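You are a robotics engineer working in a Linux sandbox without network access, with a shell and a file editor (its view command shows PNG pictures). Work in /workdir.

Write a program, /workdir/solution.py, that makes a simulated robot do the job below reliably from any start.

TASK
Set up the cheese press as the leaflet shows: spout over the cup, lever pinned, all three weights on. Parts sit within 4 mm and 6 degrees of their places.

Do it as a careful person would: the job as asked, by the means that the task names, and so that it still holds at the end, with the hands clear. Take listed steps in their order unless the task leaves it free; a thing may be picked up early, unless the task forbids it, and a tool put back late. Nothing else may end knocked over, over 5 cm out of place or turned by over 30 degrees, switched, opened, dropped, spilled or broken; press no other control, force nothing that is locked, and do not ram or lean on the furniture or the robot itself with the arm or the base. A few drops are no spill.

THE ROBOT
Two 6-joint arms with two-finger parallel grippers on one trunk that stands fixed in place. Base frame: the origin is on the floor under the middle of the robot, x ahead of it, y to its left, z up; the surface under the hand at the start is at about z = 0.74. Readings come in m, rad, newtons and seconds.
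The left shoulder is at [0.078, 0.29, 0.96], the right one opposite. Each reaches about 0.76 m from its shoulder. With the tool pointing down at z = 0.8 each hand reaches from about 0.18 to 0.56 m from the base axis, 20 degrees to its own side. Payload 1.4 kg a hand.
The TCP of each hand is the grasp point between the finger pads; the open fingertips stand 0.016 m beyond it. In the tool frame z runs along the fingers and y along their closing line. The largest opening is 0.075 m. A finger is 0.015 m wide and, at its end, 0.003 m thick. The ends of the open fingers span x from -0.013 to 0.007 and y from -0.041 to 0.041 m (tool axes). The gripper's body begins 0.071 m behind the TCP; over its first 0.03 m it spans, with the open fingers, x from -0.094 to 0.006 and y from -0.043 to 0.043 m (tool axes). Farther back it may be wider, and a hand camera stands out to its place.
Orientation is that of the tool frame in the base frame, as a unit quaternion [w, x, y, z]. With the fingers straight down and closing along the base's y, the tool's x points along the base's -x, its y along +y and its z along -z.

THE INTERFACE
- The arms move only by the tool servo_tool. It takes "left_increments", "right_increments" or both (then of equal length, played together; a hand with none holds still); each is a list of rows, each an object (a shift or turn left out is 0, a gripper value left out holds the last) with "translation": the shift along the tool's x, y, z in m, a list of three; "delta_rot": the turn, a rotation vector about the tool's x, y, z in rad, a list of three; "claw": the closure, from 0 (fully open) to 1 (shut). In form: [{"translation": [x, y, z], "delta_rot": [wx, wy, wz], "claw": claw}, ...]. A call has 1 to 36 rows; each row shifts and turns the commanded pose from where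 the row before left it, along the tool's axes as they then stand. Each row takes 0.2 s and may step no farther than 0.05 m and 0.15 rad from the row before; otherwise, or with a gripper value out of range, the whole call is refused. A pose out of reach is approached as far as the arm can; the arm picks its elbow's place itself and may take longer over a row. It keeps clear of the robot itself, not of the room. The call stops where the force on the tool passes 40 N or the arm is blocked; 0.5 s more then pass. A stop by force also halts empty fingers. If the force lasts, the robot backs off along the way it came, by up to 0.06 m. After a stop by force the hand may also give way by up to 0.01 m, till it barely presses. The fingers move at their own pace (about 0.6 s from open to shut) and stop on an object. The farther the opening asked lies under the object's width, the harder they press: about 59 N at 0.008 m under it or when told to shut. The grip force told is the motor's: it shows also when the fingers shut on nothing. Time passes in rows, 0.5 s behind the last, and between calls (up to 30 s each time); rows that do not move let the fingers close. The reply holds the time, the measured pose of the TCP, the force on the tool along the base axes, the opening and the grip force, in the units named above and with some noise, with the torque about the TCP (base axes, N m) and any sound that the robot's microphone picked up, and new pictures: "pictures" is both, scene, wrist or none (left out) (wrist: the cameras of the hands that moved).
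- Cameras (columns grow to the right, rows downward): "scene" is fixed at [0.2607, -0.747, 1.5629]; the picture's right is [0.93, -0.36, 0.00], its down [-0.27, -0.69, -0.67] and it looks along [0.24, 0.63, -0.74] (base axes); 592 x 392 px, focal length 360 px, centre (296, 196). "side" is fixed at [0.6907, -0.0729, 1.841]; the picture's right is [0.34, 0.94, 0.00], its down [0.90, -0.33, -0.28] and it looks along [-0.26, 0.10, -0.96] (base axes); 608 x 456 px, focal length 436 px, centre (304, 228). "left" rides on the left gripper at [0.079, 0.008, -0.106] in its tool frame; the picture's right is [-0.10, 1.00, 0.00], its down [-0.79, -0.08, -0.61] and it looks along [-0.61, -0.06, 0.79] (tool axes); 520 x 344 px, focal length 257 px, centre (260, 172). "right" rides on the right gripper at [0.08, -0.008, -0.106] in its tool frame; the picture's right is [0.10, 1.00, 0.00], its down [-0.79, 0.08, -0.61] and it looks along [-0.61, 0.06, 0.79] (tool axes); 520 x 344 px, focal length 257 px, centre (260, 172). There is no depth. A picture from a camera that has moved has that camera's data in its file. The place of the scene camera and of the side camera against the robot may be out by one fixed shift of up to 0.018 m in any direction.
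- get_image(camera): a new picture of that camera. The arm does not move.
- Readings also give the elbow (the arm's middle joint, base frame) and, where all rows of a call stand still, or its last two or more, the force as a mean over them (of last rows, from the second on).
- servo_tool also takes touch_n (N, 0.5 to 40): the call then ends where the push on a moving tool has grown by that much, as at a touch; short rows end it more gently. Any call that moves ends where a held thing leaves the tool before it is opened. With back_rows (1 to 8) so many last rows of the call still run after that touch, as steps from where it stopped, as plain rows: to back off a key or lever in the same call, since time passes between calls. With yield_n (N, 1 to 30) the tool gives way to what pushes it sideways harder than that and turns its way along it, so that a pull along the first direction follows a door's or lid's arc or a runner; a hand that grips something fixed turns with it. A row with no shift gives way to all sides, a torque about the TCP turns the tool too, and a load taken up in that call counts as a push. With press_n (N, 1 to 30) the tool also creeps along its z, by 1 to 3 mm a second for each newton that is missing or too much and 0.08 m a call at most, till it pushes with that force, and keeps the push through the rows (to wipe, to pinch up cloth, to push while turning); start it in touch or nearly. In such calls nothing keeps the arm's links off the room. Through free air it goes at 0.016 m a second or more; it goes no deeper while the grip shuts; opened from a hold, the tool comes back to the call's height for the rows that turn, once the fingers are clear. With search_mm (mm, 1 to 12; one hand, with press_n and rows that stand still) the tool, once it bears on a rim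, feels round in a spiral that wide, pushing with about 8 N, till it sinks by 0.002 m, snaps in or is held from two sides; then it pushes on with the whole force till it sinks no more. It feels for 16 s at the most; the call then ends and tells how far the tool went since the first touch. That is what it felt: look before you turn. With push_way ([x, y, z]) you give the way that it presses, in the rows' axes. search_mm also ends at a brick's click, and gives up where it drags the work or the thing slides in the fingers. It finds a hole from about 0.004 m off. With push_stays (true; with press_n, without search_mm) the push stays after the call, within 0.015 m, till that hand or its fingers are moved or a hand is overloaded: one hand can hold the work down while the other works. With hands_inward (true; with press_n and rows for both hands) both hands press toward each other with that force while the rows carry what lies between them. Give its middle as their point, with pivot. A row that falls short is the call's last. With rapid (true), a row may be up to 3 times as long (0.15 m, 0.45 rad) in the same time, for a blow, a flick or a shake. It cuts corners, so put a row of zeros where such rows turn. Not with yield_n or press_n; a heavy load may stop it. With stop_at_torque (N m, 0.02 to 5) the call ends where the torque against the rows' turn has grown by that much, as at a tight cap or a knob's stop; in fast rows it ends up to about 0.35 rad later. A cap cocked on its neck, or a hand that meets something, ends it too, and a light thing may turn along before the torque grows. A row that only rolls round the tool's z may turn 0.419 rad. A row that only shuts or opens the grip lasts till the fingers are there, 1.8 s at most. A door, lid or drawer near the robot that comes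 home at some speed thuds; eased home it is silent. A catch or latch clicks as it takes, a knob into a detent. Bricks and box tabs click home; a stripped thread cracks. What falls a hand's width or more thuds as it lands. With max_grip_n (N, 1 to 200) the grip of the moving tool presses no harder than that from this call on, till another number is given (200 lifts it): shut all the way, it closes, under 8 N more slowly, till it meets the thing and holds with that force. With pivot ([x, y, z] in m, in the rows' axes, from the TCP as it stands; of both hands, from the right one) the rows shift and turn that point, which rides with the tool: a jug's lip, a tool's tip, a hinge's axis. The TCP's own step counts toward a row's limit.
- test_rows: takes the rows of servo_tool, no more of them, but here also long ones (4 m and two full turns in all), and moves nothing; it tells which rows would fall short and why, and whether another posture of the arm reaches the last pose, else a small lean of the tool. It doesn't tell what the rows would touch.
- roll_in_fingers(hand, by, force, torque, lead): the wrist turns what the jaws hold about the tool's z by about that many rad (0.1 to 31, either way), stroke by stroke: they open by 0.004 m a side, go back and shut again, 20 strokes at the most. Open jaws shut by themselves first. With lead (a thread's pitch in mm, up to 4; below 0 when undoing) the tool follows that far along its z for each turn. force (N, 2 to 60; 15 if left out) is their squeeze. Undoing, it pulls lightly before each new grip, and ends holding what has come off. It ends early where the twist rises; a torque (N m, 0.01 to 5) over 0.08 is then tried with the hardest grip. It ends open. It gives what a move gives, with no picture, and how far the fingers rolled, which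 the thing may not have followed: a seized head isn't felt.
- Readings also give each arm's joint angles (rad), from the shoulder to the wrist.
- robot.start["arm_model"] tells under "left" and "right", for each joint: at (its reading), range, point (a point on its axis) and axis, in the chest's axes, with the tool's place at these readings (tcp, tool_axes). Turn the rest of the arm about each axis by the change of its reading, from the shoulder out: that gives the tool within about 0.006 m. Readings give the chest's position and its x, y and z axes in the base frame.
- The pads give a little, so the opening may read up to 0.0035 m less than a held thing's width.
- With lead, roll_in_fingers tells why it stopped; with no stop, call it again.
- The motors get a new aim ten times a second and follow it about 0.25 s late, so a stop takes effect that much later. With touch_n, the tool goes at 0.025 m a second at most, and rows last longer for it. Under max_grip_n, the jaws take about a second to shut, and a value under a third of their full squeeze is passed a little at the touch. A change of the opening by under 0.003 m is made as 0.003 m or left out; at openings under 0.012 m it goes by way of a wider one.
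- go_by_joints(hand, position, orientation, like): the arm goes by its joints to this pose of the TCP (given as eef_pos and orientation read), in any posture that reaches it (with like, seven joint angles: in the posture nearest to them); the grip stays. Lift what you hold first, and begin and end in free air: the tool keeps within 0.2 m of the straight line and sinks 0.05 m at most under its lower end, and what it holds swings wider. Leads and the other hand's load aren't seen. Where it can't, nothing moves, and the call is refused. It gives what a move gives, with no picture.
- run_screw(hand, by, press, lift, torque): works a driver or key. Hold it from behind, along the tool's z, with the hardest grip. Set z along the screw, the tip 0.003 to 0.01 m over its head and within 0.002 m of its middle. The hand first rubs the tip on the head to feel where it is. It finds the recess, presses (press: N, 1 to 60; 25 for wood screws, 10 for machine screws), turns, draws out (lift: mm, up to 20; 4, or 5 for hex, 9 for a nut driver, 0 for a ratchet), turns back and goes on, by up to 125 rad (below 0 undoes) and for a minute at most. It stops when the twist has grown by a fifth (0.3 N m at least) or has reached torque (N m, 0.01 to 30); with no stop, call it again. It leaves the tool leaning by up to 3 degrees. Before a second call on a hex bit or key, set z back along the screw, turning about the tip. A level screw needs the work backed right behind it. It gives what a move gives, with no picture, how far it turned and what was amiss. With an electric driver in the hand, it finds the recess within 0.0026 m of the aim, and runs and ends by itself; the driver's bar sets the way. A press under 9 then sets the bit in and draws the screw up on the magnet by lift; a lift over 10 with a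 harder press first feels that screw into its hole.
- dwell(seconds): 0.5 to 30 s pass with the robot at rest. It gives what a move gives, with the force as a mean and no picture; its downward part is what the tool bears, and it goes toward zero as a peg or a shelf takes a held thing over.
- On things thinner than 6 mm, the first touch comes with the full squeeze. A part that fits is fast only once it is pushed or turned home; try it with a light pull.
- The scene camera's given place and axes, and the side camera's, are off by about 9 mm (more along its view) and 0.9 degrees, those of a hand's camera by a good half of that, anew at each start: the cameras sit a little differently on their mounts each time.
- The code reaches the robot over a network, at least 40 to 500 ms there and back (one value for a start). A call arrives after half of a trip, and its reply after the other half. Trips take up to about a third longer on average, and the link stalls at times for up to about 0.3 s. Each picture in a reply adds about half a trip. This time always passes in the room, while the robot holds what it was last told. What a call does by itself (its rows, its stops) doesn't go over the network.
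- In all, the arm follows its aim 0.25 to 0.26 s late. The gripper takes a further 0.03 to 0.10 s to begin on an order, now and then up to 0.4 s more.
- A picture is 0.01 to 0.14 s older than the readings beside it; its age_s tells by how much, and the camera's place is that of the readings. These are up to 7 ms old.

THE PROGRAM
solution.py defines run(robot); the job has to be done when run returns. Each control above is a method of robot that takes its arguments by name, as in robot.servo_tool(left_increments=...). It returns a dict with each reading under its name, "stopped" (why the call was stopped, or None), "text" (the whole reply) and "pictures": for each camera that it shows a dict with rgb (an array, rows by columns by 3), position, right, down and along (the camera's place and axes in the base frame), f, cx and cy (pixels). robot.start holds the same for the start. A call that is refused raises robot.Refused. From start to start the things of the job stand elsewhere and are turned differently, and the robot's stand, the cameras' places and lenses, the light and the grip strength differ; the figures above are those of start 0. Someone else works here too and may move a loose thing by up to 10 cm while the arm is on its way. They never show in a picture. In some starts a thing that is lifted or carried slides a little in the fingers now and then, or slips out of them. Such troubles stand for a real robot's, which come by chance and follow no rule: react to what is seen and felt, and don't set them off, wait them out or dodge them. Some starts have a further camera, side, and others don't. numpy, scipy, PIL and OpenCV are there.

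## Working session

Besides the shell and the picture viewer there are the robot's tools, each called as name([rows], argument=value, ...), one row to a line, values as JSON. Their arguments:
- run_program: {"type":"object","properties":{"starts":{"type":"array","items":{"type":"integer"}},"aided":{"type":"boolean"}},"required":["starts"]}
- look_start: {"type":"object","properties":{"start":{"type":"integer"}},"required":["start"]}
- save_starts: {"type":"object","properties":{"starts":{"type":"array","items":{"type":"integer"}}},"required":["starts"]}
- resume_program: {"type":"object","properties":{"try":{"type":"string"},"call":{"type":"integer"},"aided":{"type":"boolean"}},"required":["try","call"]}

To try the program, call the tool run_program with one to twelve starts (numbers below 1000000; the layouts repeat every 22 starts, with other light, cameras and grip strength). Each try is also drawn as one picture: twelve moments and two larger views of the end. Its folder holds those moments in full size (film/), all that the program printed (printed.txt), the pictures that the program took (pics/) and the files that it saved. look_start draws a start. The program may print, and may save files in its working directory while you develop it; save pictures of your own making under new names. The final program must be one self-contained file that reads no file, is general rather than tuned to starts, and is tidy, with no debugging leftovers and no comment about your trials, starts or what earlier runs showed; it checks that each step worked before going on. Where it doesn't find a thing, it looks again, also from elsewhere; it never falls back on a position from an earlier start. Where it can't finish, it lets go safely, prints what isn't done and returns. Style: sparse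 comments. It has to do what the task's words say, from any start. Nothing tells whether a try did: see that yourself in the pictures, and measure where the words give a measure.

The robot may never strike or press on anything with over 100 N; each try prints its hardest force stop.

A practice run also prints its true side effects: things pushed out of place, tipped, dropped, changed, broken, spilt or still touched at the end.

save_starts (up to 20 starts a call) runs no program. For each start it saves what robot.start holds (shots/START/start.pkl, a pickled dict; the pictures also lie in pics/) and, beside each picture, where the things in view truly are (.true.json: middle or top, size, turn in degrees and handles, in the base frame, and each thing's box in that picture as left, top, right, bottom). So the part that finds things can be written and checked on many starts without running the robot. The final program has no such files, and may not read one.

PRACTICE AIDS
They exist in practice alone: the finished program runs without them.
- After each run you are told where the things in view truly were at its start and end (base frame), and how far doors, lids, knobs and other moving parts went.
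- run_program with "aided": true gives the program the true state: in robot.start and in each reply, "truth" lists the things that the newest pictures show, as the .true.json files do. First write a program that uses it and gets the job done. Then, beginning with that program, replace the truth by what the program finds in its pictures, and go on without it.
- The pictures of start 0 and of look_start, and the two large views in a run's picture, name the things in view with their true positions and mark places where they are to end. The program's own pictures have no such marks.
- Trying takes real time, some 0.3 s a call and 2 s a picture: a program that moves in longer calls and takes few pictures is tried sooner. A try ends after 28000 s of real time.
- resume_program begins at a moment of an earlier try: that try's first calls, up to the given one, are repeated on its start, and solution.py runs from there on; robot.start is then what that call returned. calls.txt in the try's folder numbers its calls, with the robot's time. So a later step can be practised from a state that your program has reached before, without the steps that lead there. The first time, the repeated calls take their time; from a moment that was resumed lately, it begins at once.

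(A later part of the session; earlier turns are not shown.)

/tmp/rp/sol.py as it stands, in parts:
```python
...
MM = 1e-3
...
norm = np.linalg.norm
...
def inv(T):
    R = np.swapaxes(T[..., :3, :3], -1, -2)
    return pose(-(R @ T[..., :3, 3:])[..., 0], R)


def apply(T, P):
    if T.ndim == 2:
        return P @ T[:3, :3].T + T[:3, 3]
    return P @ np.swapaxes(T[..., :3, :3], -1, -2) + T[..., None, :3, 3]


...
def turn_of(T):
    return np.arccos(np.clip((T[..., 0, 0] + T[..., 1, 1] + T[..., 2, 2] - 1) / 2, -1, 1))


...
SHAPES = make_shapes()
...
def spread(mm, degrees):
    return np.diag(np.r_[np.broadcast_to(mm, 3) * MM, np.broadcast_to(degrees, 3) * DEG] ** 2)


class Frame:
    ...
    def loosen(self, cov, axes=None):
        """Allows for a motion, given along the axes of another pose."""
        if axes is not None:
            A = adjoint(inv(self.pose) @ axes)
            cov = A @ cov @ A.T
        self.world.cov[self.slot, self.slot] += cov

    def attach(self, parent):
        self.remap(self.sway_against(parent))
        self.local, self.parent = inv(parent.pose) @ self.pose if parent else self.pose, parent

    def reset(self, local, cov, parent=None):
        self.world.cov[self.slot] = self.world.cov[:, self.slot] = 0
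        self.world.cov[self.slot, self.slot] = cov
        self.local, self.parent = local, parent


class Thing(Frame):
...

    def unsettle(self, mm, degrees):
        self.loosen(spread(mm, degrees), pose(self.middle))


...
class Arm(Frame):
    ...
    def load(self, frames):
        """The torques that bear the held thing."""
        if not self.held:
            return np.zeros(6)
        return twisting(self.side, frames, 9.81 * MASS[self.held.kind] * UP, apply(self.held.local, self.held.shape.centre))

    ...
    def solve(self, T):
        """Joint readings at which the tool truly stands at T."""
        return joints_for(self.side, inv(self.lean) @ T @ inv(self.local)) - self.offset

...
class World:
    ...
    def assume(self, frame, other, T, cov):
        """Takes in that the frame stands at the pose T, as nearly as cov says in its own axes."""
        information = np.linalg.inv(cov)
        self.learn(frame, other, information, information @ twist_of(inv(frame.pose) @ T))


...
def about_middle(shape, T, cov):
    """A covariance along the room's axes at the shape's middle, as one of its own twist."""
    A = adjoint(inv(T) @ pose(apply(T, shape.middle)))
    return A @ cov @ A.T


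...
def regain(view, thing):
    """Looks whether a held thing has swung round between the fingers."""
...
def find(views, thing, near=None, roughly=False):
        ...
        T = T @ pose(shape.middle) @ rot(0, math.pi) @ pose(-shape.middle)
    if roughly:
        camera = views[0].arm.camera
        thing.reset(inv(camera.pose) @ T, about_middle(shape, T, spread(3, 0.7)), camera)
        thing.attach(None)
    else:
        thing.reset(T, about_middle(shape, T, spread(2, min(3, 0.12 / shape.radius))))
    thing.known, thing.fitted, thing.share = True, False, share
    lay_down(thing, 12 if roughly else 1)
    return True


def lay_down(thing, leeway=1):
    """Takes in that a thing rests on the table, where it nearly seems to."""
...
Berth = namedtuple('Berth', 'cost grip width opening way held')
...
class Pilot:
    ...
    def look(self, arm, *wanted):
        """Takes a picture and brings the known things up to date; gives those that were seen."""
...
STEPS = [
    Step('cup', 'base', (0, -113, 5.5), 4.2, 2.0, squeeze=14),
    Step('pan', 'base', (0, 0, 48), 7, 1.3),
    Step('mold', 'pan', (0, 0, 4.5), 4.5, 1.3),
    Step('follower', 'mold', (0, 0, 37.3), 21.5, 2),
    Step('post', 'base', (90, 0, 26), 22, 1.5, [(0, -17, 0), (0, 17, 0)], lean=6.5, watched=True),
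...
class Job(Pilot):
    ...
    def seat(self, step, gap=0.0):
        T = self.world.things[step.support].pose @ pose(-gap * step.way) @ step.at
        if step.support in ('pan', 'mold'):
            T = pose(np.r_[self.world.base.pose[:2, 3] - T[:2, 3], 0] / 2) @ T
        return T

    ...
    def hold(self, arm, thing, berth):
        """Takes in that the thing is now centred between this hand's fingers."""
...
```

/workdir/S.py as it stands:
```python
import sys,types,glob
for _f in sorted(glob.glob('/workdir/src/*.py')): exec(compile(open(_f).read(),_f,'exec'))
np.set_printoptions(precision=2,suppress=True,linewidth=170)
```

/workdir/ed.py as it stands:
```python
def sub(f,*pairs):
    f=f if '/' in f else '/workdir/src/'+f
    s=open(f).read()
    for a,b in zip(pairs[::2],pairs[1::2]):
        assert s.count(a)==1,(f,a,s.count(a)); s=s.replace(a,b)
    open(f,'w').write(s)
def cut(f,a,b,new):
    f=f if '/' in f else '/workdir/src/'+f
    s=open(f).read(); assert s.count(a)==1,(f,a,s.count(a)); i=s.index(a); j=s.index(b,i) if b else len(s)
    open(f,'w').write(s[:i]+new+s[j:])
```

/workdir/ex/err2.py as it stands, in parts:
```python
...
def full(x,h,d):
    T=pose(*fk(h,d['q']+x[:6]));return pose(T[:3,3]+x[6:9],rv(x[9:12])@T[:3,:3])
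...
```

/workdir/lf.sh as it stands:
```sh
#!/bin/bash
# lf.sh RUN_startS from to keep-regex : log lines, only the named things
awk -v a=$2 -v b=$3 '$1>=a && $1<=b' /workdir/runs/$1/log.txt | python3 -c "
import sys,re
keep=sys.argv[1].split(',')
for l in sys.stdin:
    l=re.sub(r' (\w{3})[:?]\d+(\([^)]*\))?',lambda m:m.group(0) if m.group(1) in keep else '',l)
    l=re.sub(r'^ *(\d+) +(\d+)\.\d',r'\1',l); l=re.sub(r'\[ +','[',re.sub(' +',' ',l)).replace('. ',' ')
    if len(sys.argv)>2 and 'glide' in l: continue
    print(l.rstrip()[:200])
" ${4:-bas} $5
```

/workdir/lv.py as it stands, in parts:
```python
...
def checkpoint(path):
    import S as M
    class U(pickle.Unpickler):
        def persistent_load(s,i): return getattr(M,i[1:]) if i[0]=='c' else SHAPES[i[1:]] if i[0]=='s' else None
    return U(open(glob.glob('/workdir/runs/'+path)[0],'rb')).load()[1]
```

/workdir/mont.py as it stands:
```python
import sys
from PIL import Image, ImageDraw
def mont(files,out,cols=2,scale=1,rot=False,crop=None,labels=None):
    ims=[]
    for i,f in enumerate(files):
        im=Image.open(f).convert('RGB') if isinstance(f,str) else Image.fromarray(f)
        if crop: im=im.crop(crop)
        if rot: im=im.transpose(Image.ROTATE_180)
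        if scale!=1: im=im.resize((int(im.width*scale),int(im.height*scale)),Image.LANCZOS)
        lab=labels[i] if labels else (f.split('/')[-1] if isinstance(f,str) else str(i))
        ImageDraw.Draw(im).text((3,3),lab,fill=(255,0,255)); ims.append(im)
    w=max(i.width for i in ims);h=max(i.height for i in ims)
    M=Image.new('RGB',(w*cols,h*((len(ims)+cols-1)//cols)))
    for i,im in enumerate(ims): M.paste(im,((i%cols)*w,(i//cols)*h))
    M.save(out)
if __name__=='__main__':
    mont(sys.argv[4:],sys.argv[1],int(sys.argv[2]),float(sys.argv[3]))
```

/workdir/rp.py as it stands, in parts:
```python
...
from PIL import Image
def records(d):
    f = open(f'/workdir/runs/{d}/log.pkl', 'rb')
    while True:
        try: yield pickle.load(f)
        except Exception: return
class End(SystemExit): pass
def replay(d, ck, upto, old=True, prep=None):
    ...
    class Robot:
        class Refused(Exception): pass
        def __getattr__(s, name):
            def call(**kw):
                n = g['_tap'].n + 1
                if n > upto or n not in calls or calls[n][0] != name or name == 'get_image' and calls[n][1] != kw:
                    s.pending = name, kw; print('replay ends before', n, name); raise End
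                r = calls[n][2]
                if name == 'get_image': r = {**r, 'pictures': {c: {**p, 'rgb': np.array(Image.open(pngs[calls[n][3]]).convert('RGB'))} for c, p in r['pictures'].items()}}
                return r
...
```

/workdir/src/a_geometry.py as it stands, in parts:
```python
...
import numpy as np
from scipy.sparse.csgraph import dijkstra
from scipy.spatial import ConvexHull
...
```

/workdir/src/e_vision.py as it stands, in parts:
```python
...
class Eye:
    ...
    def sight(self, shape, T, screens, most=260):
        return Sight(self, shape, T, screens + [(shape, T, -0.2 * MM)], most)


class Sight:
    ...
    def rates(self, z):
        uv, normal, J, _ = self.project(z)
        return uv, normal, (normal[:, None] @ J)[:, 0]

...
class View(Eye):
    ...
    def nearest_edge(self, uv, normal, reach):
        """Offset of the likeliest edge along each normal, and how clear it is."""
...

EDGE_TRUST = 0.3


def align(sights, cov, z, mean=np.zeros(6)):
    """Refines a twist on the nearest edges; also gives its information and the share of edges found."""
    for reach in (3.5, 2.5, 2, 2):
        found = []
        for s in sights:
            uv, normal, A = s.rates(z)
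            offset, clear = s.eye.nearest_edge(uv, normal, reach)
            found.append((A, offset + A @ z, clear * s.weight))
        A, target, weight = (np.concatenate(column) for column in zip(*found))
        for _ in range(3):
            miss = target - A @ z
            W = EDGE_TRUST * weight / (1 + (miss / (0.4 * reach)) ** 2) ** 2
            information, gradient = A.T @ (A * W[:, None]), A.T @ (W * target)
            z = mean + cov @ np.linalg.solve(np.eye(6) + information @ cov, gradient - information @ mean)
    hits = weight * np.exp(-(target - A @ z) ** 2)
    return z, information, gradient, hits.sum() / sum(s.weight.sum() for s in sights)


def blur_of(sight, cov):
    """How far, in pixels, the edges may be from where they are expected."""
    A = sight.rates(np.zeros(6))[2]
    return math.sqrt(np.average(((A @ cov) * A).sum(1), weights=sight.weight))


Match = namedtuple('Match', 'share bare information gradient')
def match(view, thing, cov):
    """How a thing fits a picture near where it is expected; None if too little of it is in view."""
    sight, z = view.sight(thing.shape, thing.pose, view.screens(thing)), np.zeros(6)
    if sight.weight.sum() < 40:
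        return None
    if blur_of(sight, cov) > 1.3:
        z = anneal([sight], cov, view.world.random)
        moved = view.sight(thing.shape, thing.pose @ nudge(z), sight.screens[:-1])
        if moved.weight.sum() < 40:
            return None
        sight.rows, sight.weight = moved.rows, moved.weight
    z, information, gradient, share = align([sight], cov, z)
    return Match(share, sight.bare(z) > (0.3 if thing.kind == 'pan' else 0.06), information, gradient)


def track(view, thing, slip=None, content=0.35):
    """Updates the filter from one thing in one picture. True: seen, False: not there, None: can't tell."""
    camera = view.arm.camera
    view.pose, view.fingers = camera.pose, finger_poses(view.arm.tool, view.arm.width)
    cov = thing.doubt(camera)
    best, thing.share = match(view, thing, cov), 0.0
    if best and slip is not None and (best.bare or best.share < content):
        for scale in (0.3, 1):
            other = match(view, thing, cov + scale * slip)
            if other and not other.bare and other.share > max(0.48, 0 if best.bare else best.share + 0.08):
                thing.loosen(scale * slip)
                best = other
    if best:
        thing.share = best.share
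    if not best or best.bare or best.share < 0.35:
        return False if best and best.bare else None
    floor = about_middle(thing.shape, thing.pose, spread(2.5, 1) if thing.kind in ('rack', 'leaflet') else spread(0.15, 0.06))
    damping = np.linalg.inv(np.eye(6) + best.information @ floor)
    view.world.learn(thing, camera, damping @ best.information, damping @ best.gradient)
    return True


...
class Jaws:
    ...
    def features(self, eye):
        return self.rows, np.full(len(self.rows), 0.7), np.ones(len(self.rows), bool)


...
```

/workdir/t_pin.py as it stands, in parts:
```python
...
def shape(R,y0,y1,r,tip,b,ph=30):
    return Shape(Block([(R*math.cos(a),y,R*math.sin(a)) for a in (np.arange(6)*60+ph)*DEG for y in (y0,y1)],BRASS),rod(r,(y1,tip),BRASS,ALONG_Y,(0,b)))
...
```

```bash
cd /workdir; ./lf.sh 016_start130 530 558 wei,spi,lev noglide | grep -v "shove F" | cut -c1-190 | sed 's/np.float64//' | head -70; echo; ./lf.sh 016_start116 636 650 wei,spi,lev noglide | grep -v "shove F" | cut -c1-190 | sed 's/np.float64//'; ./lf.sh 016_start111 180 235 pos,bas noglide | grep -v "shove F" | cut -c1-190 | sed 's/np.float64//'
```

```text
532 look r lev:87(1.5 -2.7 -0.7) spi:89(4.5 -1.0 -3.9) wei:69(5.2 -0.9 -2.4) wei:81(2.7 -3.0 0.7)
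542 press ((2.0), False) gap 4.4 off [0.4 -0.6 -0 -1.5 -6.6 -4 ] F [0 -1.8 -3.4]
544 press ((2.0), True) gap 4.5 off [0.1 -0 -0 -3.3 -10 -1 ] F [-1 -0.9 -2.4]
546 press ((3.0), True) gap 4.6 off [0.9 0.4 -0.1 7.7 -18.4 1.4] F [4.9 2.5 0.1]
548 press ((4.0), True) gap 3.7 off [0.8 0.6 -0 4.6 -13.7 0.6] F [0.6 0.6 -1.6]
548 slide False gap 3.7 off [0.8 0.6 -0 4.6 -13.7 0.6] F [0.6 0.6 -1.6]
550 look r lev:74(0.7 -3.5 -0.2) spi:92(3.7 -2.2 -1.4) wei:74(3.0 -1.4 -0.5) wei:67(2.1 -3.1 -1.1)
550 enter True gap 2.8 off [-0.9 -1.1 -0.4 29.9 -48 7.7] F [1.3 0.1 -2.7]
552 grip right 75.0 -> 74.8 mm 0 N
554 look r lev:72(1.7 -2.5 0.6) spi:86(6.9 -0.0 -0.3) wei:65(4.1 -2.7 -0.8)
554 misfit weight 2 4.6 mm 0.3 deg
554 TROUBLE weight 2: it is not in its place
554 plan weight 2: fit cost 1.2 right (0.582 -0.055 0.963) pitch 91
554 TAKE weight 2 right
555 travel right (0.534 -0.077 0.964) pitch 92
556 look r lev:59(1.9 -2.1 0.3) spi:53(4.5 -2.2 0.2) wei:86(3.2 -3.2 -0.6)

637 look r lev:85(-2.0 -1.9 0.2) spi:83(-2.5 -2.5 0.3) wei:93(-1.6 -2.3 -0.2) wei:75(-2.5 -2.5 -0.5) wei:66(-4.2 -1.8 0.3)
637 enter True gap 1.5 off [-1 1 -0.1 -7.1 -38.9 15.4] F [1.3 0.8 -1.5]
639 grip right 75.0 -> 74.8 mm 0 N
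641 look r spi:59(-3.0 -2.5 -0.9) wei:82(-2.7 -2.3 -0.1)
641 misfit weight 3 1.0 mm 0.7 deg
641 DONE weight 3
641 STEP inspect
642 travel right (0.286 -0.445 1.031) pitch 10
643 travel left (0.475 0.201 1.093) pitch 30
644 look l lev:87(-3.4 -2.6 -0.2) spi?0(-5.3 -3.4 -2.4) wei?0(-4.2 -3.2 -1.8) wei:57(-8.4 14.2 -3.9) wei:76(-3.0 -6.2 -1.3)
645 travel left (0.286 0.438 1.031) pitch 9
646 travel right (0.439 -0.183 1.003) pitch 55
647 look r lev:72(-3.7 -2.1 0.7) spi:68(-5.2 -2.6 -0.2) wei:48(-4.2 -2.3 0.4)
647 misfit cup 1.0 mm 0.7 deg
647 misfit pan 2.2 mm 0.4 deg
647 misfit mold 1.8 mm 0.2 deg
647 misfit follower 2.7 mm 0.5 deg
647 misfit post 0.9 mm 0.5 deg
647 misfit bar 0.4 mm 0.3 deg
647 misfit plunger 0.6 mm 0.9 deg
647 misfit lever 2.3 mm 1.6 deg
647 misfit pin 1.2 mm 2.9 deg
647 misfit spindle 0.3 mm 1.0 deg
647 misfit weight 1 1.7 mm 0.3 deg
647 misfit weight 2 21.3 mm 0.3 deg
647 misfit weight 3 0.6 mm 0.1 deg
648 travel right (0.284 -0.444 1.032) pitch 10
648 END cpu 174 mem 326
180 travel left (0.452 0.125 0.924) pitch 8
183 look r bas?0(-2.5 -0.7 -0.6) pos:77(-1.1 -1.7 -1.6)
184 look l bas:74(-2.5 -0.7 -0.6) pos:80(-1.1 -1.7 -1.5)
190 tip_in True gap 9.9 off [-4.8 5.1 -0.3 -64.9 -51.7 -8.2] F [-0.5 0.5 -0.2]
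193 press ((2.0), False) gap 3.6 off [-0.3 1.1 -0 -8 -1.2 -3.3] F [-2.3 -0.8 -2 ]
196 press ((2.0), False) gap 2.0 off [-0.3 1.1 -0 -5.3 -0.2 0.4] F [-1.7 0.2 -1.5]
196 slide True gap 2.0 off [-0.3 1.1 -0 -5.3 -0.2 0.4] F [-1.7 0.2 -1.5]
198 press (1.5,) gap 3.3 off [-0.3 1.2 -0 -3 1.5 0.6] F [0.9 0.6 -1.2]
200 look r bas:89(-0.3 -5.1 -1.0) pos:77(-1.7 -1.3 -1.5)
201 look l bas:73(-0.7 -2.1 0.4) pos:76(-1.1 0.2 0.3)
203 slide True gap 1.6 off [-0.4 0.9 0 4.9 -4.8 4.5] F [2 0.3 1 ]
205 press (1.5,) gap 1.9 off [-0.1 0.6 -0 7.5 1.3 6.9] F [2.8 1.2 -2.5]
207 look r bas:81(-0.7 -2.1 0.4) pos:80(-1.2 0.1 0.2)
208 look l bas:73(-0.8 -2.0 0.4) pos:79(-1.2 -0.0 0.3)
208 enter False gap 3.9 off [0.3 0.3 -0 12.6 4.1 10.2] F [0.1 -0.9 -0.1] [1.8s]
208 WITHDRAW post gap 3.9
211 slide True gap 25.8 off [-0.9 -0.2 -0 3.5 4.7 0.5] F [1.2 0.9 -2.1]
213 travel left (0.476 0.101 0.898) pitch 10
216 look r bas?0(-0.8 -2.0 0.4) pos:76(-1.2 -1.2 -0.8)
217 look l bas:81(-1.0 -1.8 0.3) pos:82(-0.8 -1.0 -0.9)
223 tip_in True gap 8.1 off [-5.7 5.5 -0.2 -62.9 -48.1 -4 ] F [1.3 1.4 0 ]
225 slide True gap -0.4 off [-0.7 0.8 0 2.2 1 -0 ] F [1.3 0 0.4]
227 press (1.5,) gap -0.1 off [-1.3 1.1 0 5.5 1.5 3.6] F [4.4 1.5 -1.7]
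229 look r bas:80(-1.0 -1.8 0.3) pos:72(-0.9 -1.7 -1.2)
230 look l bas:81(-1.4 -1.8 0.3) pos:72(-1.2 -1.8 -1.0)
230 enter True gap -0.4 off [-0 -0.4 -0 -6.6 2.6 -1 ] F [-1.8 -0.2 -1.7]
232 grip right 75.0 -> 74.5 mm 0 N
234 look r bas?0(-1.4 -1.8 0.3) pos:81(-1.2 -3.0 -0.5)
235 look l bas:81(-1.5 -1.8 0.2) pos:73(-1.3 -2.2 -0.9)
235 misfit post 0.3 mm 0.8 deg
235 DONE post
235 STEP bar
235 plan bar: handover cost 5.2 left (0.410 -0.155 0.759) pitch 45
```

```bash
cd /workdir; export OMP_NUM_THREADS=1 OPENBLAS_NUM_THREADS=1; mkdir -p ev; cat > ev_rec.py <<'E'
"""ev_rec.py RUN_startS..: exact replay with the run's own code; writes the filter's events to ev/RUN_startS.pkl"""
import sys; sys.path.insert(0,'/workdir')
import rp, pickle, glob, os, numpy as np
def record(d):
    ev, depth, box = [], [0], {}
    def prep(g):
        def nm(f): return None if f is None else f.name
        def wrap(owner, name, make, hide=True, after=False):
            f = owner[name] if isinstance(owner, dict) else getattr(owner, name)
            def h(*a, **k):
                top = not depth[0]
                if top and not after: put(make(*a, **k))
                depth[0] += hide
                try: r = f(*a, **k)
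                finally: depth[0] -= hide
                if top and after: put(make(r, *a, **k))
                return r
            owner.__setitem__(name, h) if isinstance(owner, dict) else setattr(owner, name, h)
        def put(e):
            if e: ev.append((g['_tap'].n,) + e)
        def flags(w): return {t.name: (t.known, t.fitted) for t in w.things.values()}, [nm(a.held) for a in w.arms]
        def read(a, reply, passed=()): return 'read', a.name, {k: v for k, v in reply.items() if k.startswith(('left_', 'right_'))}, passed, nm(a.held)
        wrap(g['Arm'], 'read', read)
        wrap(g['Pilot'], 'look', lambda j, a, *w: ('look', a.name, [t.name for t in w], flags(j.world)))
        wrap(g['Job'], 'hold', lambda j, a, t, b: ('hold', a.name, t.name, tuple(b)))
        wrap(g['Frame'], 'attach', lambda f, p: ('attach', f.name, nm(p)))
        wrap(g['Thing'], 'unsettle', lambda t, *a: ('unsettle', t.name, a))
        wrap(g['Frame'], 'loosen', lambda f, c, axes=None: ('loosen', f.name, c, None if axes is None else g['inv'](f.pose) @ axes))
        wrap(g['World'], 'assume', lambda w, f, o, T, c: ('seated', f.name))
        wrap(g, 'lay_down', lambda t, l=1: ('lay_down', t.name, l))
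        wrap(g, 'find', lambda r, v, t, *a, **k: r and ('found', t.name, g['inv'](t.world.base.pose) @ t.pose), after=True)
        wrap(g, 'regain', lambda r, v, t: ('regain', t.name), after=True)
        wrap(g['Fit'], 'run', lambda f: ('fit', f.thing.name), hide=False)
    ck = min(int(p.split('ck_')[1].split('_')[0]) for p in glob.glob(f'/workdir/runs/{d}/ck_*'))
    g, j = rp.replay(d, ck, 10**6, prep=prep)
    pickle.dump((ck, ev), open(f'/workdir/ev/{d}.pkl', 'wb')); print(d, len(ev), g['_tap'].n)
for d in sys.argv[1:]: record(d)
E
sed -i "s#/tmp/rp#' + TMP + '#g" rp.py; python - <<'E'
s=open('/workdir/rp.py').read()
s=s.replace("Log: ' + TMP + '/log.txt","Log: TMP/log.txt").replace("'' + TMP + ''","TMP").replace("'' + TMP + '","TMP + '").replace("def records","TMP = os.environ.get('RP', '/tmp/rp')\ndef records",1)
open('/workdir/rp.py','w').write(s)
E
grep -n TMP rp.py | cut -c1-220
(RP=/tmp/rp1 python ev_rec.py 016_start111 016_start118 016_start125 016_start128 > /tmp/r1.txt 2>&1 &  RP=/tmp/rp2 python ev_rec.py 016_start116 016_start119 016_start130 016_start126 > /tmp/r2.txt 2>&1; wait); cat /tmp/r1.txt /tmp/r2.txt
```

```text
1:"""replay(run, ck, upto, old=True): feeds a dev run's logged replies to the program again; gives (globals, job). Log: TMP/log.txt"""
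4:TMP = os.environ.get('RP', '/tmp/rp')
21:    os.makedirs(TMP, exist_ok=True); os.chdir(TMP); open('sol.py', 'w').write(src)
22:    M = types.ModuleType('sol'); sys.modules['sol'] = M; g = M.__dict__; exec(compile(src, TMP + '/sol.py', 'exec'), g)
49:    replay(sys.argv[1], int(sys.argv[2]), int(sys.argv[3]), len(sys.argv) < 5); os.system('cut -c1-200 ' + TMP + '/log.txt | tail -40')
replay ends before 466 servo_tool
016_start111 517 465
Trouble weight 1: out of reach
016_start118 513 463
Trouble mold: no way to grip it
016_start125 149 161
Trouble weight 3: no way to grip it
016_start128 735 642
Trouble the weight 2 has shifted
016_start116 724 647
Trouble pin: the lever cannot be held
016_start119 560 497
016_start130 735 619
Trouble post: no way to grip it
016_start126 146 157
```

```bash
cd /workdir; export OMP_NUM_THREADS=1 OPENBLAS_NUM_THREADS=1; python - <<'E'
s=open('/workdir/rp.py').read()
s=s.replace("                n = g['_tap'].n + 1\n","""                n = g['_tap'].n + 1
                for key, rows in kw.items():
                    for i, row in enumerate(rows if key.endswith('increments') else ()):
                        if np.linalg.norm(row.get('translation', 0)) > .05 or np.linalg.norm(row.get('delta_rot', 0)) > .15: print('REFUSED', n, i, row); raise s.Refused('row')
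""")
open('/workdir/rp.py','w').write(s)
E
cat > ev_run.py <<'E'
"""ev_run.py TAG RUN_startS..: runs recorded filter events through the present source; errors against the truth -> ev/TAG_RUN.res"""
from lv import *
import S as M, os, time
from PIL import Image
exec(os.environ.get('PATCH',''), M.__dict__); globals().update({k: v for k, v in M.__dict__.items() if not k.startswith('__')})
NAME = {'cheese press base': 'base', 'guide post': 'post', 'cross bar': 'bar', 'plunger': 'plunger', 'press lever': 'lever', 'pivot pin': 'pin', 'weight spindle': 'spindle', 'iron weight': 'weight', 'follower': 'follower', 'whey cup': 'cup', 'curd mold': 'mold', 'drip pan': 'pan'}
def shadow(d, lo=0, hi=1e9, hook=None):
    ck, ev = pickle.load(open(f'/workdir/ev/{d}.pkl', 'rb')); job = checkpoint(f'{d}/ck_{ck}_*'); w = job.world
    pngs = sorted((p for p in glob.glob(f'/workdir/runs/{d}/pics/*.png') if '/000_' not in p), key=lambda p: int(os.path.basename(p).split('_')[0]))
    pics = [(r[0], {c: {**p, 'rgb': None} for c, p in r[3]['pictures'].items()}, r[3].get('truth')) for r in records(d) if r[1] == 'get_image']
    pics = {n: (p, t, f) for (n, p, t), f in zip(pics, pngs[len(pngs) - len(pics):])}
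    F = {**w.things, 'left': w.left, 'right': w.right, None: None}; steps = {s.name: s for s in STEPS}; out = []; now = [0]
    class R:
        def get_image(s, camera):
            p, _, f = pics[now[0]]; return {'pictures': {camera: {**p[camera], 'rgb': np.array(Image.open(f).convert('RGB'))}}}
    job.robot, job.views = R(), []
    for n, e, *a in ev:
        if n > hi: break
        if e == 'read':
            F[a[0]].held = F[a[3]]
            for arm in w.arms: arm.width = a[1][arm.name + '_width']
            F[a[0]].read(a[1], a[2])
        elif e == 'look':
            for k, (known, fitted) in a[2][0].items(): F[k].known, F[k].fitted = known, fitted
            for arm, h in zip(w.arms, a[2][1]): arm.held = F[h]
            now[0] = n + 1; wanted = [F[k] for k in a[1]]
            if hook: hook(n + 1, job, 'before')
            seen = job.look(F[a[0]], *wanted); truth = pics[n + 1][1]
            def err(t):
                c = [np.array(x['centre']) for x in truth if NAME.get(x['name']) == t.kind]
                return min((t.middle - x for x in c), key=norm) * 1e3 if c else np.full(3, np.nan)
            row = {t.name: (err(t), 'held' if t.holder else 'fitted' if t.fitted or t.parent else 'loose', t in wanted, t in seen, t.share, t.known) for t in w.things.values() if t in seen or t in wanted or t is w.base}
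            out.append((n + 1, a[0], row))
            if n + 1 >= lo and hi < 1e9: print(n + 1, a[0][0], ' '.join('%s%s%.0f(%.1f %.1f %.1f)' % (k[:3], ':' if v[3] else '?', 100 * (v[4] or 0), *v[0]) for k, v in row.items() if v[2] or k == 'base'))
            if hook: hook(n + 1, job, 'after')
        elif e == 'hold': job.hold(F[a[0]], F[a[1]], Berth(*a[2]))
        elif e == 'attach': F[a[0]].attach(F[a[1]])
        elif e == 'unsettle': F[a[0]].unsettle(*a[1])
        elif e == 'loosen': F[a[0]].loosen(a[1], None if a[2] is None else F[a[0]].pose @ a[2])
        elif e == 'seated':
            t, step = F[a[0]], steps[a[0]]
            level = job.seat(step) @ t.turns[turn_of(inv(t.pose) @ job.seat(step) @ t.turns).argmin()]
            w.assume(t, t.parent, level, spread((step.play / MM,) * 2 + (1,), (0.5, 0.5, 90)))
        elif e == 'lay_down': lay_down(F[a[0]], a[1])
        elif e == 'found':
            t = F[a[0]]; T = w.base.pose @ a[1]; t.reset(T, about_middle(t.shape, T, spread(2, min(3, 0.12 / t.shape.radius)))); lay_down(t)
        elif e == 'regain': regain(job.views[-1], F[a[0]])
    return out
if __name__ == '__main__':
    for d in sys.argv[2:]: pickle.dump(shadow(d), open(f'/workdir/ev/{sys.argv[1]}_{d}.res', 'wb'))
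E
cat > ev_show.py <<'E'
"""ev_show.py TAG..: error statistics"""
import sys, glob, pickle, collections, numpy as np
T = {}
for tag in sys.argv[1:]:
    E = T[tag] = collections.defaultdict(list)
    for f in sorted(glob.glob(f'/workdir/ev/{tag}_*.res')):
        rows = pickle.load(open(f, 'rb'))
        B = np.array([r['base'][0] for _, _, r in rows])
        for i, (n, arm, r) in enumerate(rows):
            b = np.nanmedian(B[max(0, i - 10):i + 10], 0)
            for k, (e, state, wanted, seen, share, known) in r.items():
                if (wanted or k == 'base') and np.isfinite(e).all() and np.isfinite(b).all() and (state != 'loose' or seen): E[k.split()[0], state].append((np.linalg.norm(e - b), seen))
for k in sorted(T[sys.argv[1]]):
    print('%-16s' % ' '.join(k), ' || '.join('n %3d med %.1f p90 %.1f max %4.1f unseen %2d' % (len(a), *np.percentile(a[:, 0], [50, 90, 100]), (1 - a[:, 1]).sum()) for a in (np.array(T[t][k]) for t in T)))
print('mean of min(e,6)', ['%.3f' % np.minimum(np.concatenate([np.array(v)[:, 0] for k, v in E.items() if k[1] != 'loose']), 6).mean() for E in T.values()])
E
cat > ev.sh <<'E'
#!/bin/bash
export OMP_NUM_THREADS=1 OPENBLAS_NUM_THREADS=1; cd /workdir
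ls ev/*.pkl | sed 's#ev/##; s#.pkl##' | grep -E "${2:-.}" | xargs -P2 -n1 python ev_run.py $1
E
chmod +x ev.sh; python ev_rec.py 016_start111; time ./ev.sh a; python ev_show.py a
```

```text
REFUSED 465 18 {'translation': [0.08178686731100138, 0.22562624973928522, -0.33964470904340544], 'delta_rot': [-1.0511781584589746, 1.2894149256389298, 0.6971637214130524]}
replay ends before 822 get_image
016_start111 979 821
bar fitted       n  36 med 1.3 p90 4.2 max  7.3 unseen  1
bar held         n  39 med 1.6 p90 3.1 max  4.9 unseen  0
bar loose        n  10 med 2.4 p90 4.3 max  4.6 unseen  0
base loose       n 575 med 0.1 p90 0.6 max 12.2 unseen  0
cup fitted       n  13 med 3.1 p90 6.3 max  7.4 unseen  0
cup held         n  36 med 1.9 p90 3.6 max 13.1 unseen  0
cup loose        n  14 med 1.2 p90 2.5 max  2.7 unseen  0
follower fitted  n  10 med 1.2 p90 2.1 max  2.7 unseen  2
follower held    n  24 med 1.1 p90 1.7 max  2.0 unseen  0
follower loose   n  12 med 1.1 p90 3.2 max  3.3 unseen  0
lever fitted     n  55 med 2.7 p90 5.6 max 11.5 unseen  0
lever held       n  91 med 3.5 p90 8.7 max 11.0 unseen  0
lever loose      n  13 med 2.5 p90 5.0 max  5.0 unseen  0
mold fitted      n  32 med 1.2 p90 1.8 max  2.1 unseen  0
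mold held        n  25 med 1.6 p90 2.6 max  7.3 unseen  0
mold loose       n  17 med 1.2 p90 3.2 max  3.5 unseen  0
pan fitted       n  33 med 1.1 p90 1.8 max  2.8 unseen  1
pan held         n  30 med 2.3 p90 3.4 max  4.7 unseen  0
pan loose        n  18 med 1.2 p90 2.8 max  4.0 unseen  0
pin fitted       n  10 med 1.5 p90 7.1 max  8.6 unseen  3
pin held         n  81 med 1.4 p90 5.0 max  5.9 unseen 23
pin loose        n  19 med 1.5 p90 2.2 max  3.4 unseen  0
plunger fitted   n  10 med 1.8 p90 3.4 max  3.6 unseen  0
plunger held     n  26 med 2.0 p90 3.2 max  8.4 unseen  0
plunger loose    n  13 med 2.4 p90 2.8 max  2.8 unseen  0
post fitted      n  12 med 1.4 p90 2.9 max  3.4 unseen  0
post held        n  34 med 1.6 p90 4.2 max  5.4 unseen  0
post loose       n  16 med 1.5 p90 3.3 max  3.9 unseen  0
spindle fitted   n  47 med 2.3 p90 4.1 max  4.8 unseen  3
spindle held     n  26 med 2.2 p90 3.1 max  5.1 unseen  0
spindle loose    n  10 med 2.2 p90 4.4 max  4.8 unseen  0
weight fitted    n  18 med 2.0 p90 6.6 max 16.3 unseen  1
weight held      n  36 med 2.0 p90 3.2 max 15.8 unseen  0
weight loose     n  33 med 2.1 p90 3.4 max  5.7 unseen  0
mean of min(e,6) ['2.218']Traceback (most recent call last):
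  File "/workdir/ev_run.py", line 50, in <module>
    for d in sys.argv[2:]: pickle.dump(shadow(d), open(f'/workdir/ev/{sys.argv[1]}_{d}.res', 'wb'))
                                       ~~~~~~^^^
  File "/workdir/ev_run.py", line 28, in shadow
    seen = job.look(F[a[0]], *wanted); truth = pics[n + 1][1]
  File "/workdir/src/i_pilot.py", line 145, in look
    view, seen = self.snap(arm), []
                 ~~~~~~~~~^^^^^
  File "/workdir/src/i_pilot.py", line 130, in snap
    view = View(self.world, arm, self.robot.get_image(camera=arm.name)['pictures'][arm.name])
                                 ~~~~~~~~~~~~~~~~~~~~^^^^^^^^^^^^^^^^^
  File "/workdir/ev_run.py", line 15, in get_image
    p, _, f = pics[now[0]]; return {'pictures': {camera: {**p[camera], 'rgb': np.array(Image.open(f).convert('RGB'))}}}
              ~~~~^^^^^^^^
KeyError: 822

real	2m6.709s
user	4m1.330s
sys	0m2.815s
```

```bash
cd /workdir; export OMP_NUM_THREADS=1 OPENBLAS_NUM_THREADS=1; python - <<'E'
from lv import *
for r in records('016_start111'):
    if r[0]==487 and r[1]=='get_image':
        for t in r[3]['truth']: print(t)
    if r[0]==487 and r[1]=='look':
        for n,T in r[3]['things'].items(): print(n, np.degrees(np.arctan2(T[1,0],T[0,0])), apply(T,SHAPES[n.split()[0]].middle)*1e3, (SHAPES[n.split()[0]].high-SHAPES[n.split()[0]].low)*1e3)
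E
cat > /tmp/t1.py <<'E'
import sys; sys.path.insert(0,'/workdir')
from rp import *
def prep(g):
    f=g['route']
    def route(*a,**k):
        r=f(*a,**k)
        if g['_tap'].n==464: np.set_printoptions(precision=2); print(np.array(r))
        return r
    g['route']=route
g,j=replay('016_start111',453,464,prep=prep)
E
python /tmp/t1.py
```

```text
{'name': 'cheese press base', 'centre': [0.533, 0.123, 0.844], 'size': [0.27, 0.233, 0.208], 'yaw': -86.0, 'tilt': 0, 'foot_top_z': [0.74, 0.948]}
{'name': 'whey cup', 'centre': [0.452, 0.117, 0.763], 'size': [0.054, 0.054, 0.034], 'yaw': -44.0, 'tilt': 0, 'foot_top_z': [0.746, 0.78]}
{'name': 'drip pan', 'centre': [0.543, 0.123, 0.798], 'size': [0.12, 0.16, 0.02], 'yaw': -86.0, 'tilt': 0, 'foot_top_z': [0.788, 0.808]}
{'name': 'curd mold', 'centre': [0.564, 0.125, 0.822], 'size': [0.088, 0.088, 0.06], 'yaw': -17.0, 'tilt': 0, 'foot_top_z': [0.792, 0.852]}
{'name': 'follower', 'centre': [0.566, 0.124, 0.847], 'size': [0.078, 0.076, 0.034], 'yaw': 115.0, 'tilt': 0, 'foot_top_z': [0.83, 0.864]}
{'name': 'guide post', 'centre': [0.57, 0.035, 0.857], 'size': [0.034, 0.046, 0.182], 'yaw': 94.0, 'tilt': 0, 'foot_top_z': [0.766, 0.948]}
{'name': 'cross bar', 'centre': [0.563, 0.125, 0.889], 'size': [0.236, 0.052, 0.018], 'yaw': -86.0, 'tilt': 0, 'foot_top_z': [0.88, 0.898]}
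{'name': 'plunger', 'centre': [0.564, 0.125, 0.904], 'size': [0.022, 0.034, 0.08], 'yaw': -86.0, 'tilt': 0, 'foot_top_z': [0.864, 0.944]}
{'name': 'press lever', 'centre': [0.567, 0.069, 0.931], 'size': [0.326, 0.014, 0.02], 'yaw': -86.0, 'tilt': 2, 'foot_top_z': [0.918, 0.944]}
{'name': 'pivot pin', 'centre': [0.498, 0.21, 0.927], 'size': [0.021, 0.066, 0.018], 'yaw': -86.0, 'tilt': 0, 'foot_top_z': [0.918, 0.936]}
{'name': 'weight spindle', 'centre': [0.392, -0.374, 0.78], 'size': [0.04, 0.039, 0.08], 'yaw': 156.0, 'tilt': 0, 'foot_top_z': [0.74, 0.82]}
{'name': 'iron weight', 'centre': [0.313, -0.216, 0.748], 'size': [0.052, 0.052, 0.016], 'yaw': 26.0, 'tilt': 0, 'foot_top_z': [0.74, 0.755]}
{'name': 'iron weight', 'centre': [0.68, -0.241, 0.748], 'size': [0.052, 0.052, 0.016], 'yaw': 10.0, 'tilt': 0, 'foot_top_z': [0.74, 0.755]}
{'name': 'iron weight', 'centre': [0.305, -0.417, 0.748], 'size': [0.052, 0.052, 0.016], 'yaw': 84.0, 'tilt': 0, 'foot_top_z': [0.74, 0.755]}
{'name': 'leaflet', 'centre': [0.819, 0.064, 0.873], 'size': [0.42, 0.193, 0.265], 'yaw': -85.0, 'tilt': 0, 'foot_top_z': [0.74, 1.005]}
base -85.7962922377732 [531.22 122.32 844.71] [270. 233. 208.]
leaflet -84.91652982960623 [798.12  62.12 874.27] [420. 155. 264.]
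rack -89.65587441171766 [ 578.6  -217.04  752.65] [192.  66.  25.]
cup 94.39376585674134 [450.21 116.63 763.27] [54.  54.  33.7]
pan -85.39063840860008 [542.21 122.26 798.65] [120.6 160.6  19.1]
mold 52.12133499937911 [563.84 125.95 823.1 ] [88.6 88.6 58.8]
follower 59.699055313068285 [563.23 122.96 848.12] [76.2 76.2 33.2]
post 94.09437946323945 [571.01  34.91 857.56] [ 34.  46. 182.]
bar 94.41031940995805 [563.17 124.58 889.29] [236.  52.  18.]
plunger -85.26447870423412 [563.08 125.15 904.57] [22. 34. 80.]
lever -88.89844886160893 [571.04  68.83 930.43] [326.  14.  20.]
pin -85.94769925242268 [497.18 208.83 927.18] [18.36 66.   21.2 ]
spindle 9.345242312882936 [ 389.82 -377.08  779.76] [40. 40. 80.]
weight 1 80.57812536017813 [ 310.08 -217.86  747.71] [52. 52. 15.]
weight 2 -134.01474914755488 [ 302.38 -422.55  747.68] [52. 52. 15.]
weight 3 -122.25397748888149 [ 678.18 -242.9   747.35] [52. 52. 15.]
[[ 0.64 -0.78  0.71  1.19  0.41  0.01]
 [ 0.1   1.24  0.52  1.29  0.48  1.67]]
REFUSED 465 18 {'translation': [0.08178686731100138, 0.22562624973928522, -0.33964470904340544], 'delta_rot': [-1.0511781584589746, 1.2894149256389298, 0.6971637214130524]}
[[0.29 0.05 2.11 0.22 1.8  0.3 ]]
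replay ends before 465 servo_tool
```

```bash
cd /workdir; export OMP_NUM_THREADS=1 OPENBLAS_NUM_THREADS=1; cp -r src /tmp/src_ctx7; python - <<'E'
from ed import *
sub('ev_run.py', "        elif e == 'look':\n", "        elif e == 'look':\n            if n + 1 not in pics: break\n") if False else None
s=open('ev_run.py').read().replace("        elif e == 'look':\n", "        elif e == 'look':\n            if n + 1 not in pics: break\n")
s=s.replace("t.share, t.known) for t in w.things.values() if t in seen or t in wanted or t is w.base}","t.share, norm(t.middle - w.base.middle) < .3) for t in w.things.values() if t in seen or t in wanted or t is w.base}")
open('ev_run.py','w').write(s)
s=open('ev_show.py').read().replace("if (wanted or k == 'base') and","if known and (wanted or k == 'base') and").replace("(state != 'loose' or seen)","(state != 'loose' or k == 'base')")
open('ev_show.py','w').write(s)
E
cat ed.py; ./ev.sh a
```

```text
def sub(f,*pairs):
    f=f if '/' in f else '/workdir/src/'+f
    s=open(f).read()
    for a,b in zip(pairs[::2],pairs[1::2]):
        assert s.count(a)==1,(f,a,s.count(a)); s=s.replace(a,b)
    open(f,'w').write(s)
def cut(f,a,b,new):
    f=f if '/' in f else '/workdir/src/'+f
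    s=open(f).read(); assert s.count(a)==1,(f,a,s.count(a)); i=s.index(a); j=s.index(b,i) if b else len(s)
    open(f,'w').write(s[:i]+new+s[j:])
```

```bash
cd /workdir; export OMP_NUM_THREADS=1 OPENBLAS_NUM_THREADS=1; python - <<'E'
from ed import *
cut('e_vision.py','def align(','def blur_of','''def align(sights, cov, z, mean=np.zeros(6)):
    """Refines a twist on the nearest edges; also gives its information and the share of edges found.

    A seventh unknown lets the whole outline swell or shrink a little, as it does with blur and shade."""
    z, mean, cov = np.r_[z, 0], np.r_[mean, 0], block_diag(cov, 1)
    for reach in (3.5, 2.5, 2, 2):
        found = []
        for s in sights:
            uv, normal, A = s.rates(z[:6])
            A = np.c_[A, s.rim * np.hypot(SWELL, SWELL * MM * norm(A[:, :3], axis=1))]
            offset, clear = s.eye.nearest_edge(uv + z[6] * A[:, 6:] * normal, normal, reach)
            found.append((A, offset + A @ z, clear * s.weight))
        A, target, weight = (np.concatenate(column) for column in zip(*found))
        for _ in range(3):
            miss = target - A @ z
            W = EDGE_TRUST * weight / (1 + (miss / (0.4 * reach)) ** 2) ** 2
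            information, gradient = A.T @ (A * W[:, None]), A.T @ (W * target)
            z = mean + cov @ np.linalg.solve(np.eye(7) + information @ cov, gradient - information @ mean)
    hits, tied = weight * np.exp(-(target - A @ z) ** 2), information[:6, 6] / (information[6, 6] + 1)
    return (z[:6], information[:6, :6] - np.outer(tied, information[6, :6]), gradient[:6] - tied * gradient[6],
            hits.sum() / sum(s.weight.sum() for s in sights))


''')
sub('e_vision.py','EDGE_TRUST = 0.3','EDGE_TRUST, SWELL, KEEN = 0.3, 0.2, 0.4',
 "        sight.rows, sight.weight = moved.rows, moved.weight","        sight.rows, sight.weight, sight.rim = moved.rows, moved.weight, moved.rim",
 "other.share > max(0.48, 0 if best.bare else best.share + 0.08)","other.share > (0.5 if best.bare else max(0.55, KEEN + (1 - KEEN) * best.share))",
 "np.full(len(self.rows), 0.7), np.ones(len(self.rows), bool)","np.full(len(self.rows), 0.7), np.zeros(len(self.rows), bool)")
sub('a_geometry.py','from scipy.sparse','from scipy.linalg import block_diag\nfrom scipy.sparse')
E
./ev.sh b; PATCH="SWELL=0.01" ./ev.sh c; python ev_show.py a b c
```

```text
bar fitted       n  54 med 1.6 p90 6.2 max  7.9 unseen  1 || n  54 med 1.0 p90 4.5 max  6.7 unseen  1 || n  54 med 1.4 p90 5.4 max  7.4 unseen  2
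bar held         n  39 med 1.5 p90 2.5 max  3.6 unseen  0 || n  39 med 0.9 p90 1.5 max  2.4 unseen  0 || n  39 med 1.3 p90 1.7 max  3.1 unseen  0
base loose       n 914 med 0.1 p90 0.5 max 12.2 unseen 181 || n 914 med 0.1 p90 0.3 max 11.2 unseen 180 || n 914 med 0.1 p90 0.4 max 12.5 unseen 180
cup fitted       n  14 med 2.8 p90 6.0 max  7.4 unseen  0 || n  14 med 1.8 p90 2.8 max  3.1 unseen  0 || n  14 med 1.6 p90 2.6 max  3.3 unseen  0
cup held         n  40 med 1.9 p90 3.3 max 13.1 unseen  0 || n  40 med 1.6 p90 2.6 max 13.2 unseen  0 || n  40 med 1.3 p90 2.6 max  3.3 unseen  1
follower fitted  n  11 med 1.3 p90 2.0 max  2.7 unseen  2 || n  11 med 1.2 p90 1.8 max  1.9 unseen  2 || n  11 med 1.3 p90 2.0 max  2.0 unseen  2
follower held    n  27 med 1.1 p90 1.7 max  2.0 unseen  0 || n  27 med 1.1 p90 1.9 max  2.0 unseen  0 || n  27 med 1.3 p90 1.7 max  2.1 unseen  0
lever fitted     n  71 med 2.6 p90 5.7 max 20.3 unseen  1 || n  71 med 1.3 p90 3.4 max 11.6 unseen  0 || n  71 med 1.8 p90 5.3 max 12.3 unseen  0
lever held       n 146 med 4.2 p90 9.0 max 17.5 unseen  1 || n 146 med 2.0 p90 4.3 max  8.9 unseen  0 || n 146 med 3.5 p90 6.5 max 16.5 unseen  0
mold fitted      n  37 med 1.3 p90 1.8 max  2.1 unseen  0 || n  37 med 1.2 p90 1.6 max  1.7 unseen  0 || n  37 med 1.2 p90 1.8 max  2.1 unseen  0
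mold held        n  25 med 1.6 p90 2.2 max  3.3 unseen  0 || n  25 med 1.2 p90 2.0 max  2.8 unseen  0 || n  25 med 1.5 p90 2.3 max  3.2 unseen  0
pan fitted       n  38 med 1.1 p90 1.8 max  2.8 unseen  1 || n  38 med 1.0 p90 1.7 max  1.9 unseen  1 || n  38 med 1.1 p90 1.7 max  2.5 unseen  1
pan held         n  26 med 2.4 p90 3.7 max  4.7 unseen  0 || n  26 med 1.6 p90 2.2 max  2.9 unseen  0 || n  26 med 1.7 p90 3.5 max  4.3 unseen  0
pin fitted       n  12 med 1.2 p90 7.0 max  8.6 unseen  4 || n  12 med 1.3 p90 2.1 max  2.8 unseen  4 || n  12 med 1.2 p90 1.7 max  2.7 unseen  4
pin held         n 145 med 1.3 p90 4.1 max  5.9 unseen 46 || n 145 med 1.5 p90 2.5 max 10.4 unseen 47 || n 145 med 1.3 p90 2.4 max  6.6 unseen 47
plunger fitted   n  20 med 1.0 p90 2.7 max  3.6 unseen  0 || n  20 med 1.9 p90 3.3 max  4.4 unseen  0 || n  20 med 1.0 p90 2.6 max  3.7 unseen  0
plunger held     n  36 med 1.9 p90 3.0 max  8.4 unseen  0 || n  36 med 2.2 p90 5.9 max 20.3 unseen  0 || n  36 med 1.9 p90 3.1 max  8.4 unseen  0
post fitted      n  14 med 1.7 p90 2.9 max  3.4 unseen  0 || n  14 med 1.8 p90 2.7 max  2.9 unseen  0 || n  14 med 1.7 p90 2.5 max  2.8 unseen  0
post held        n  42 med 1.4 p90 2.4 max  4.8 unseen  0 || n  42 med 1.6 p90 2.4 max  5.0 unseen  0 || n  42 med 1.5 p90 3.0 max  5.2 unseen  0
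spindle fitted   n  47 med 2.3 p90 4.1 max  4.8 unseen  3 || n  47 med 2.0 p90 3.1 max  4.3 unseen  3 || n  47 med 2.3 p90 3.6 max  4.6 unseen  2
spindle held     n  22 med 2.0 p90 2.7 max  3.1 unseen  0 || n  22 med 1.6 p90 2.4 max  2.8 unseen  0 || n  22 med 1.8 p90 2.6 max  3.1 unseen  0
weight fitted    n  18 med 2.0 p90 6.6 max 16.3 unseen  1 || n  18 med 1.3 p90 6.8 max 15.1 unseen  1 || n  18 med 1.7 p90 2.5 max  4.1 unseen  0
weight held      n  31 med 2.0 p90 2.9 max 15.8 unseen  0 || n  31 med 1.7 p90 2.6 max 15.1 unseen  0 || n  31 med 2.0 p90 2.9 max  3.5 unseen  0
mean of min(e,6) ['2.225', '1.776', '2.018']
```

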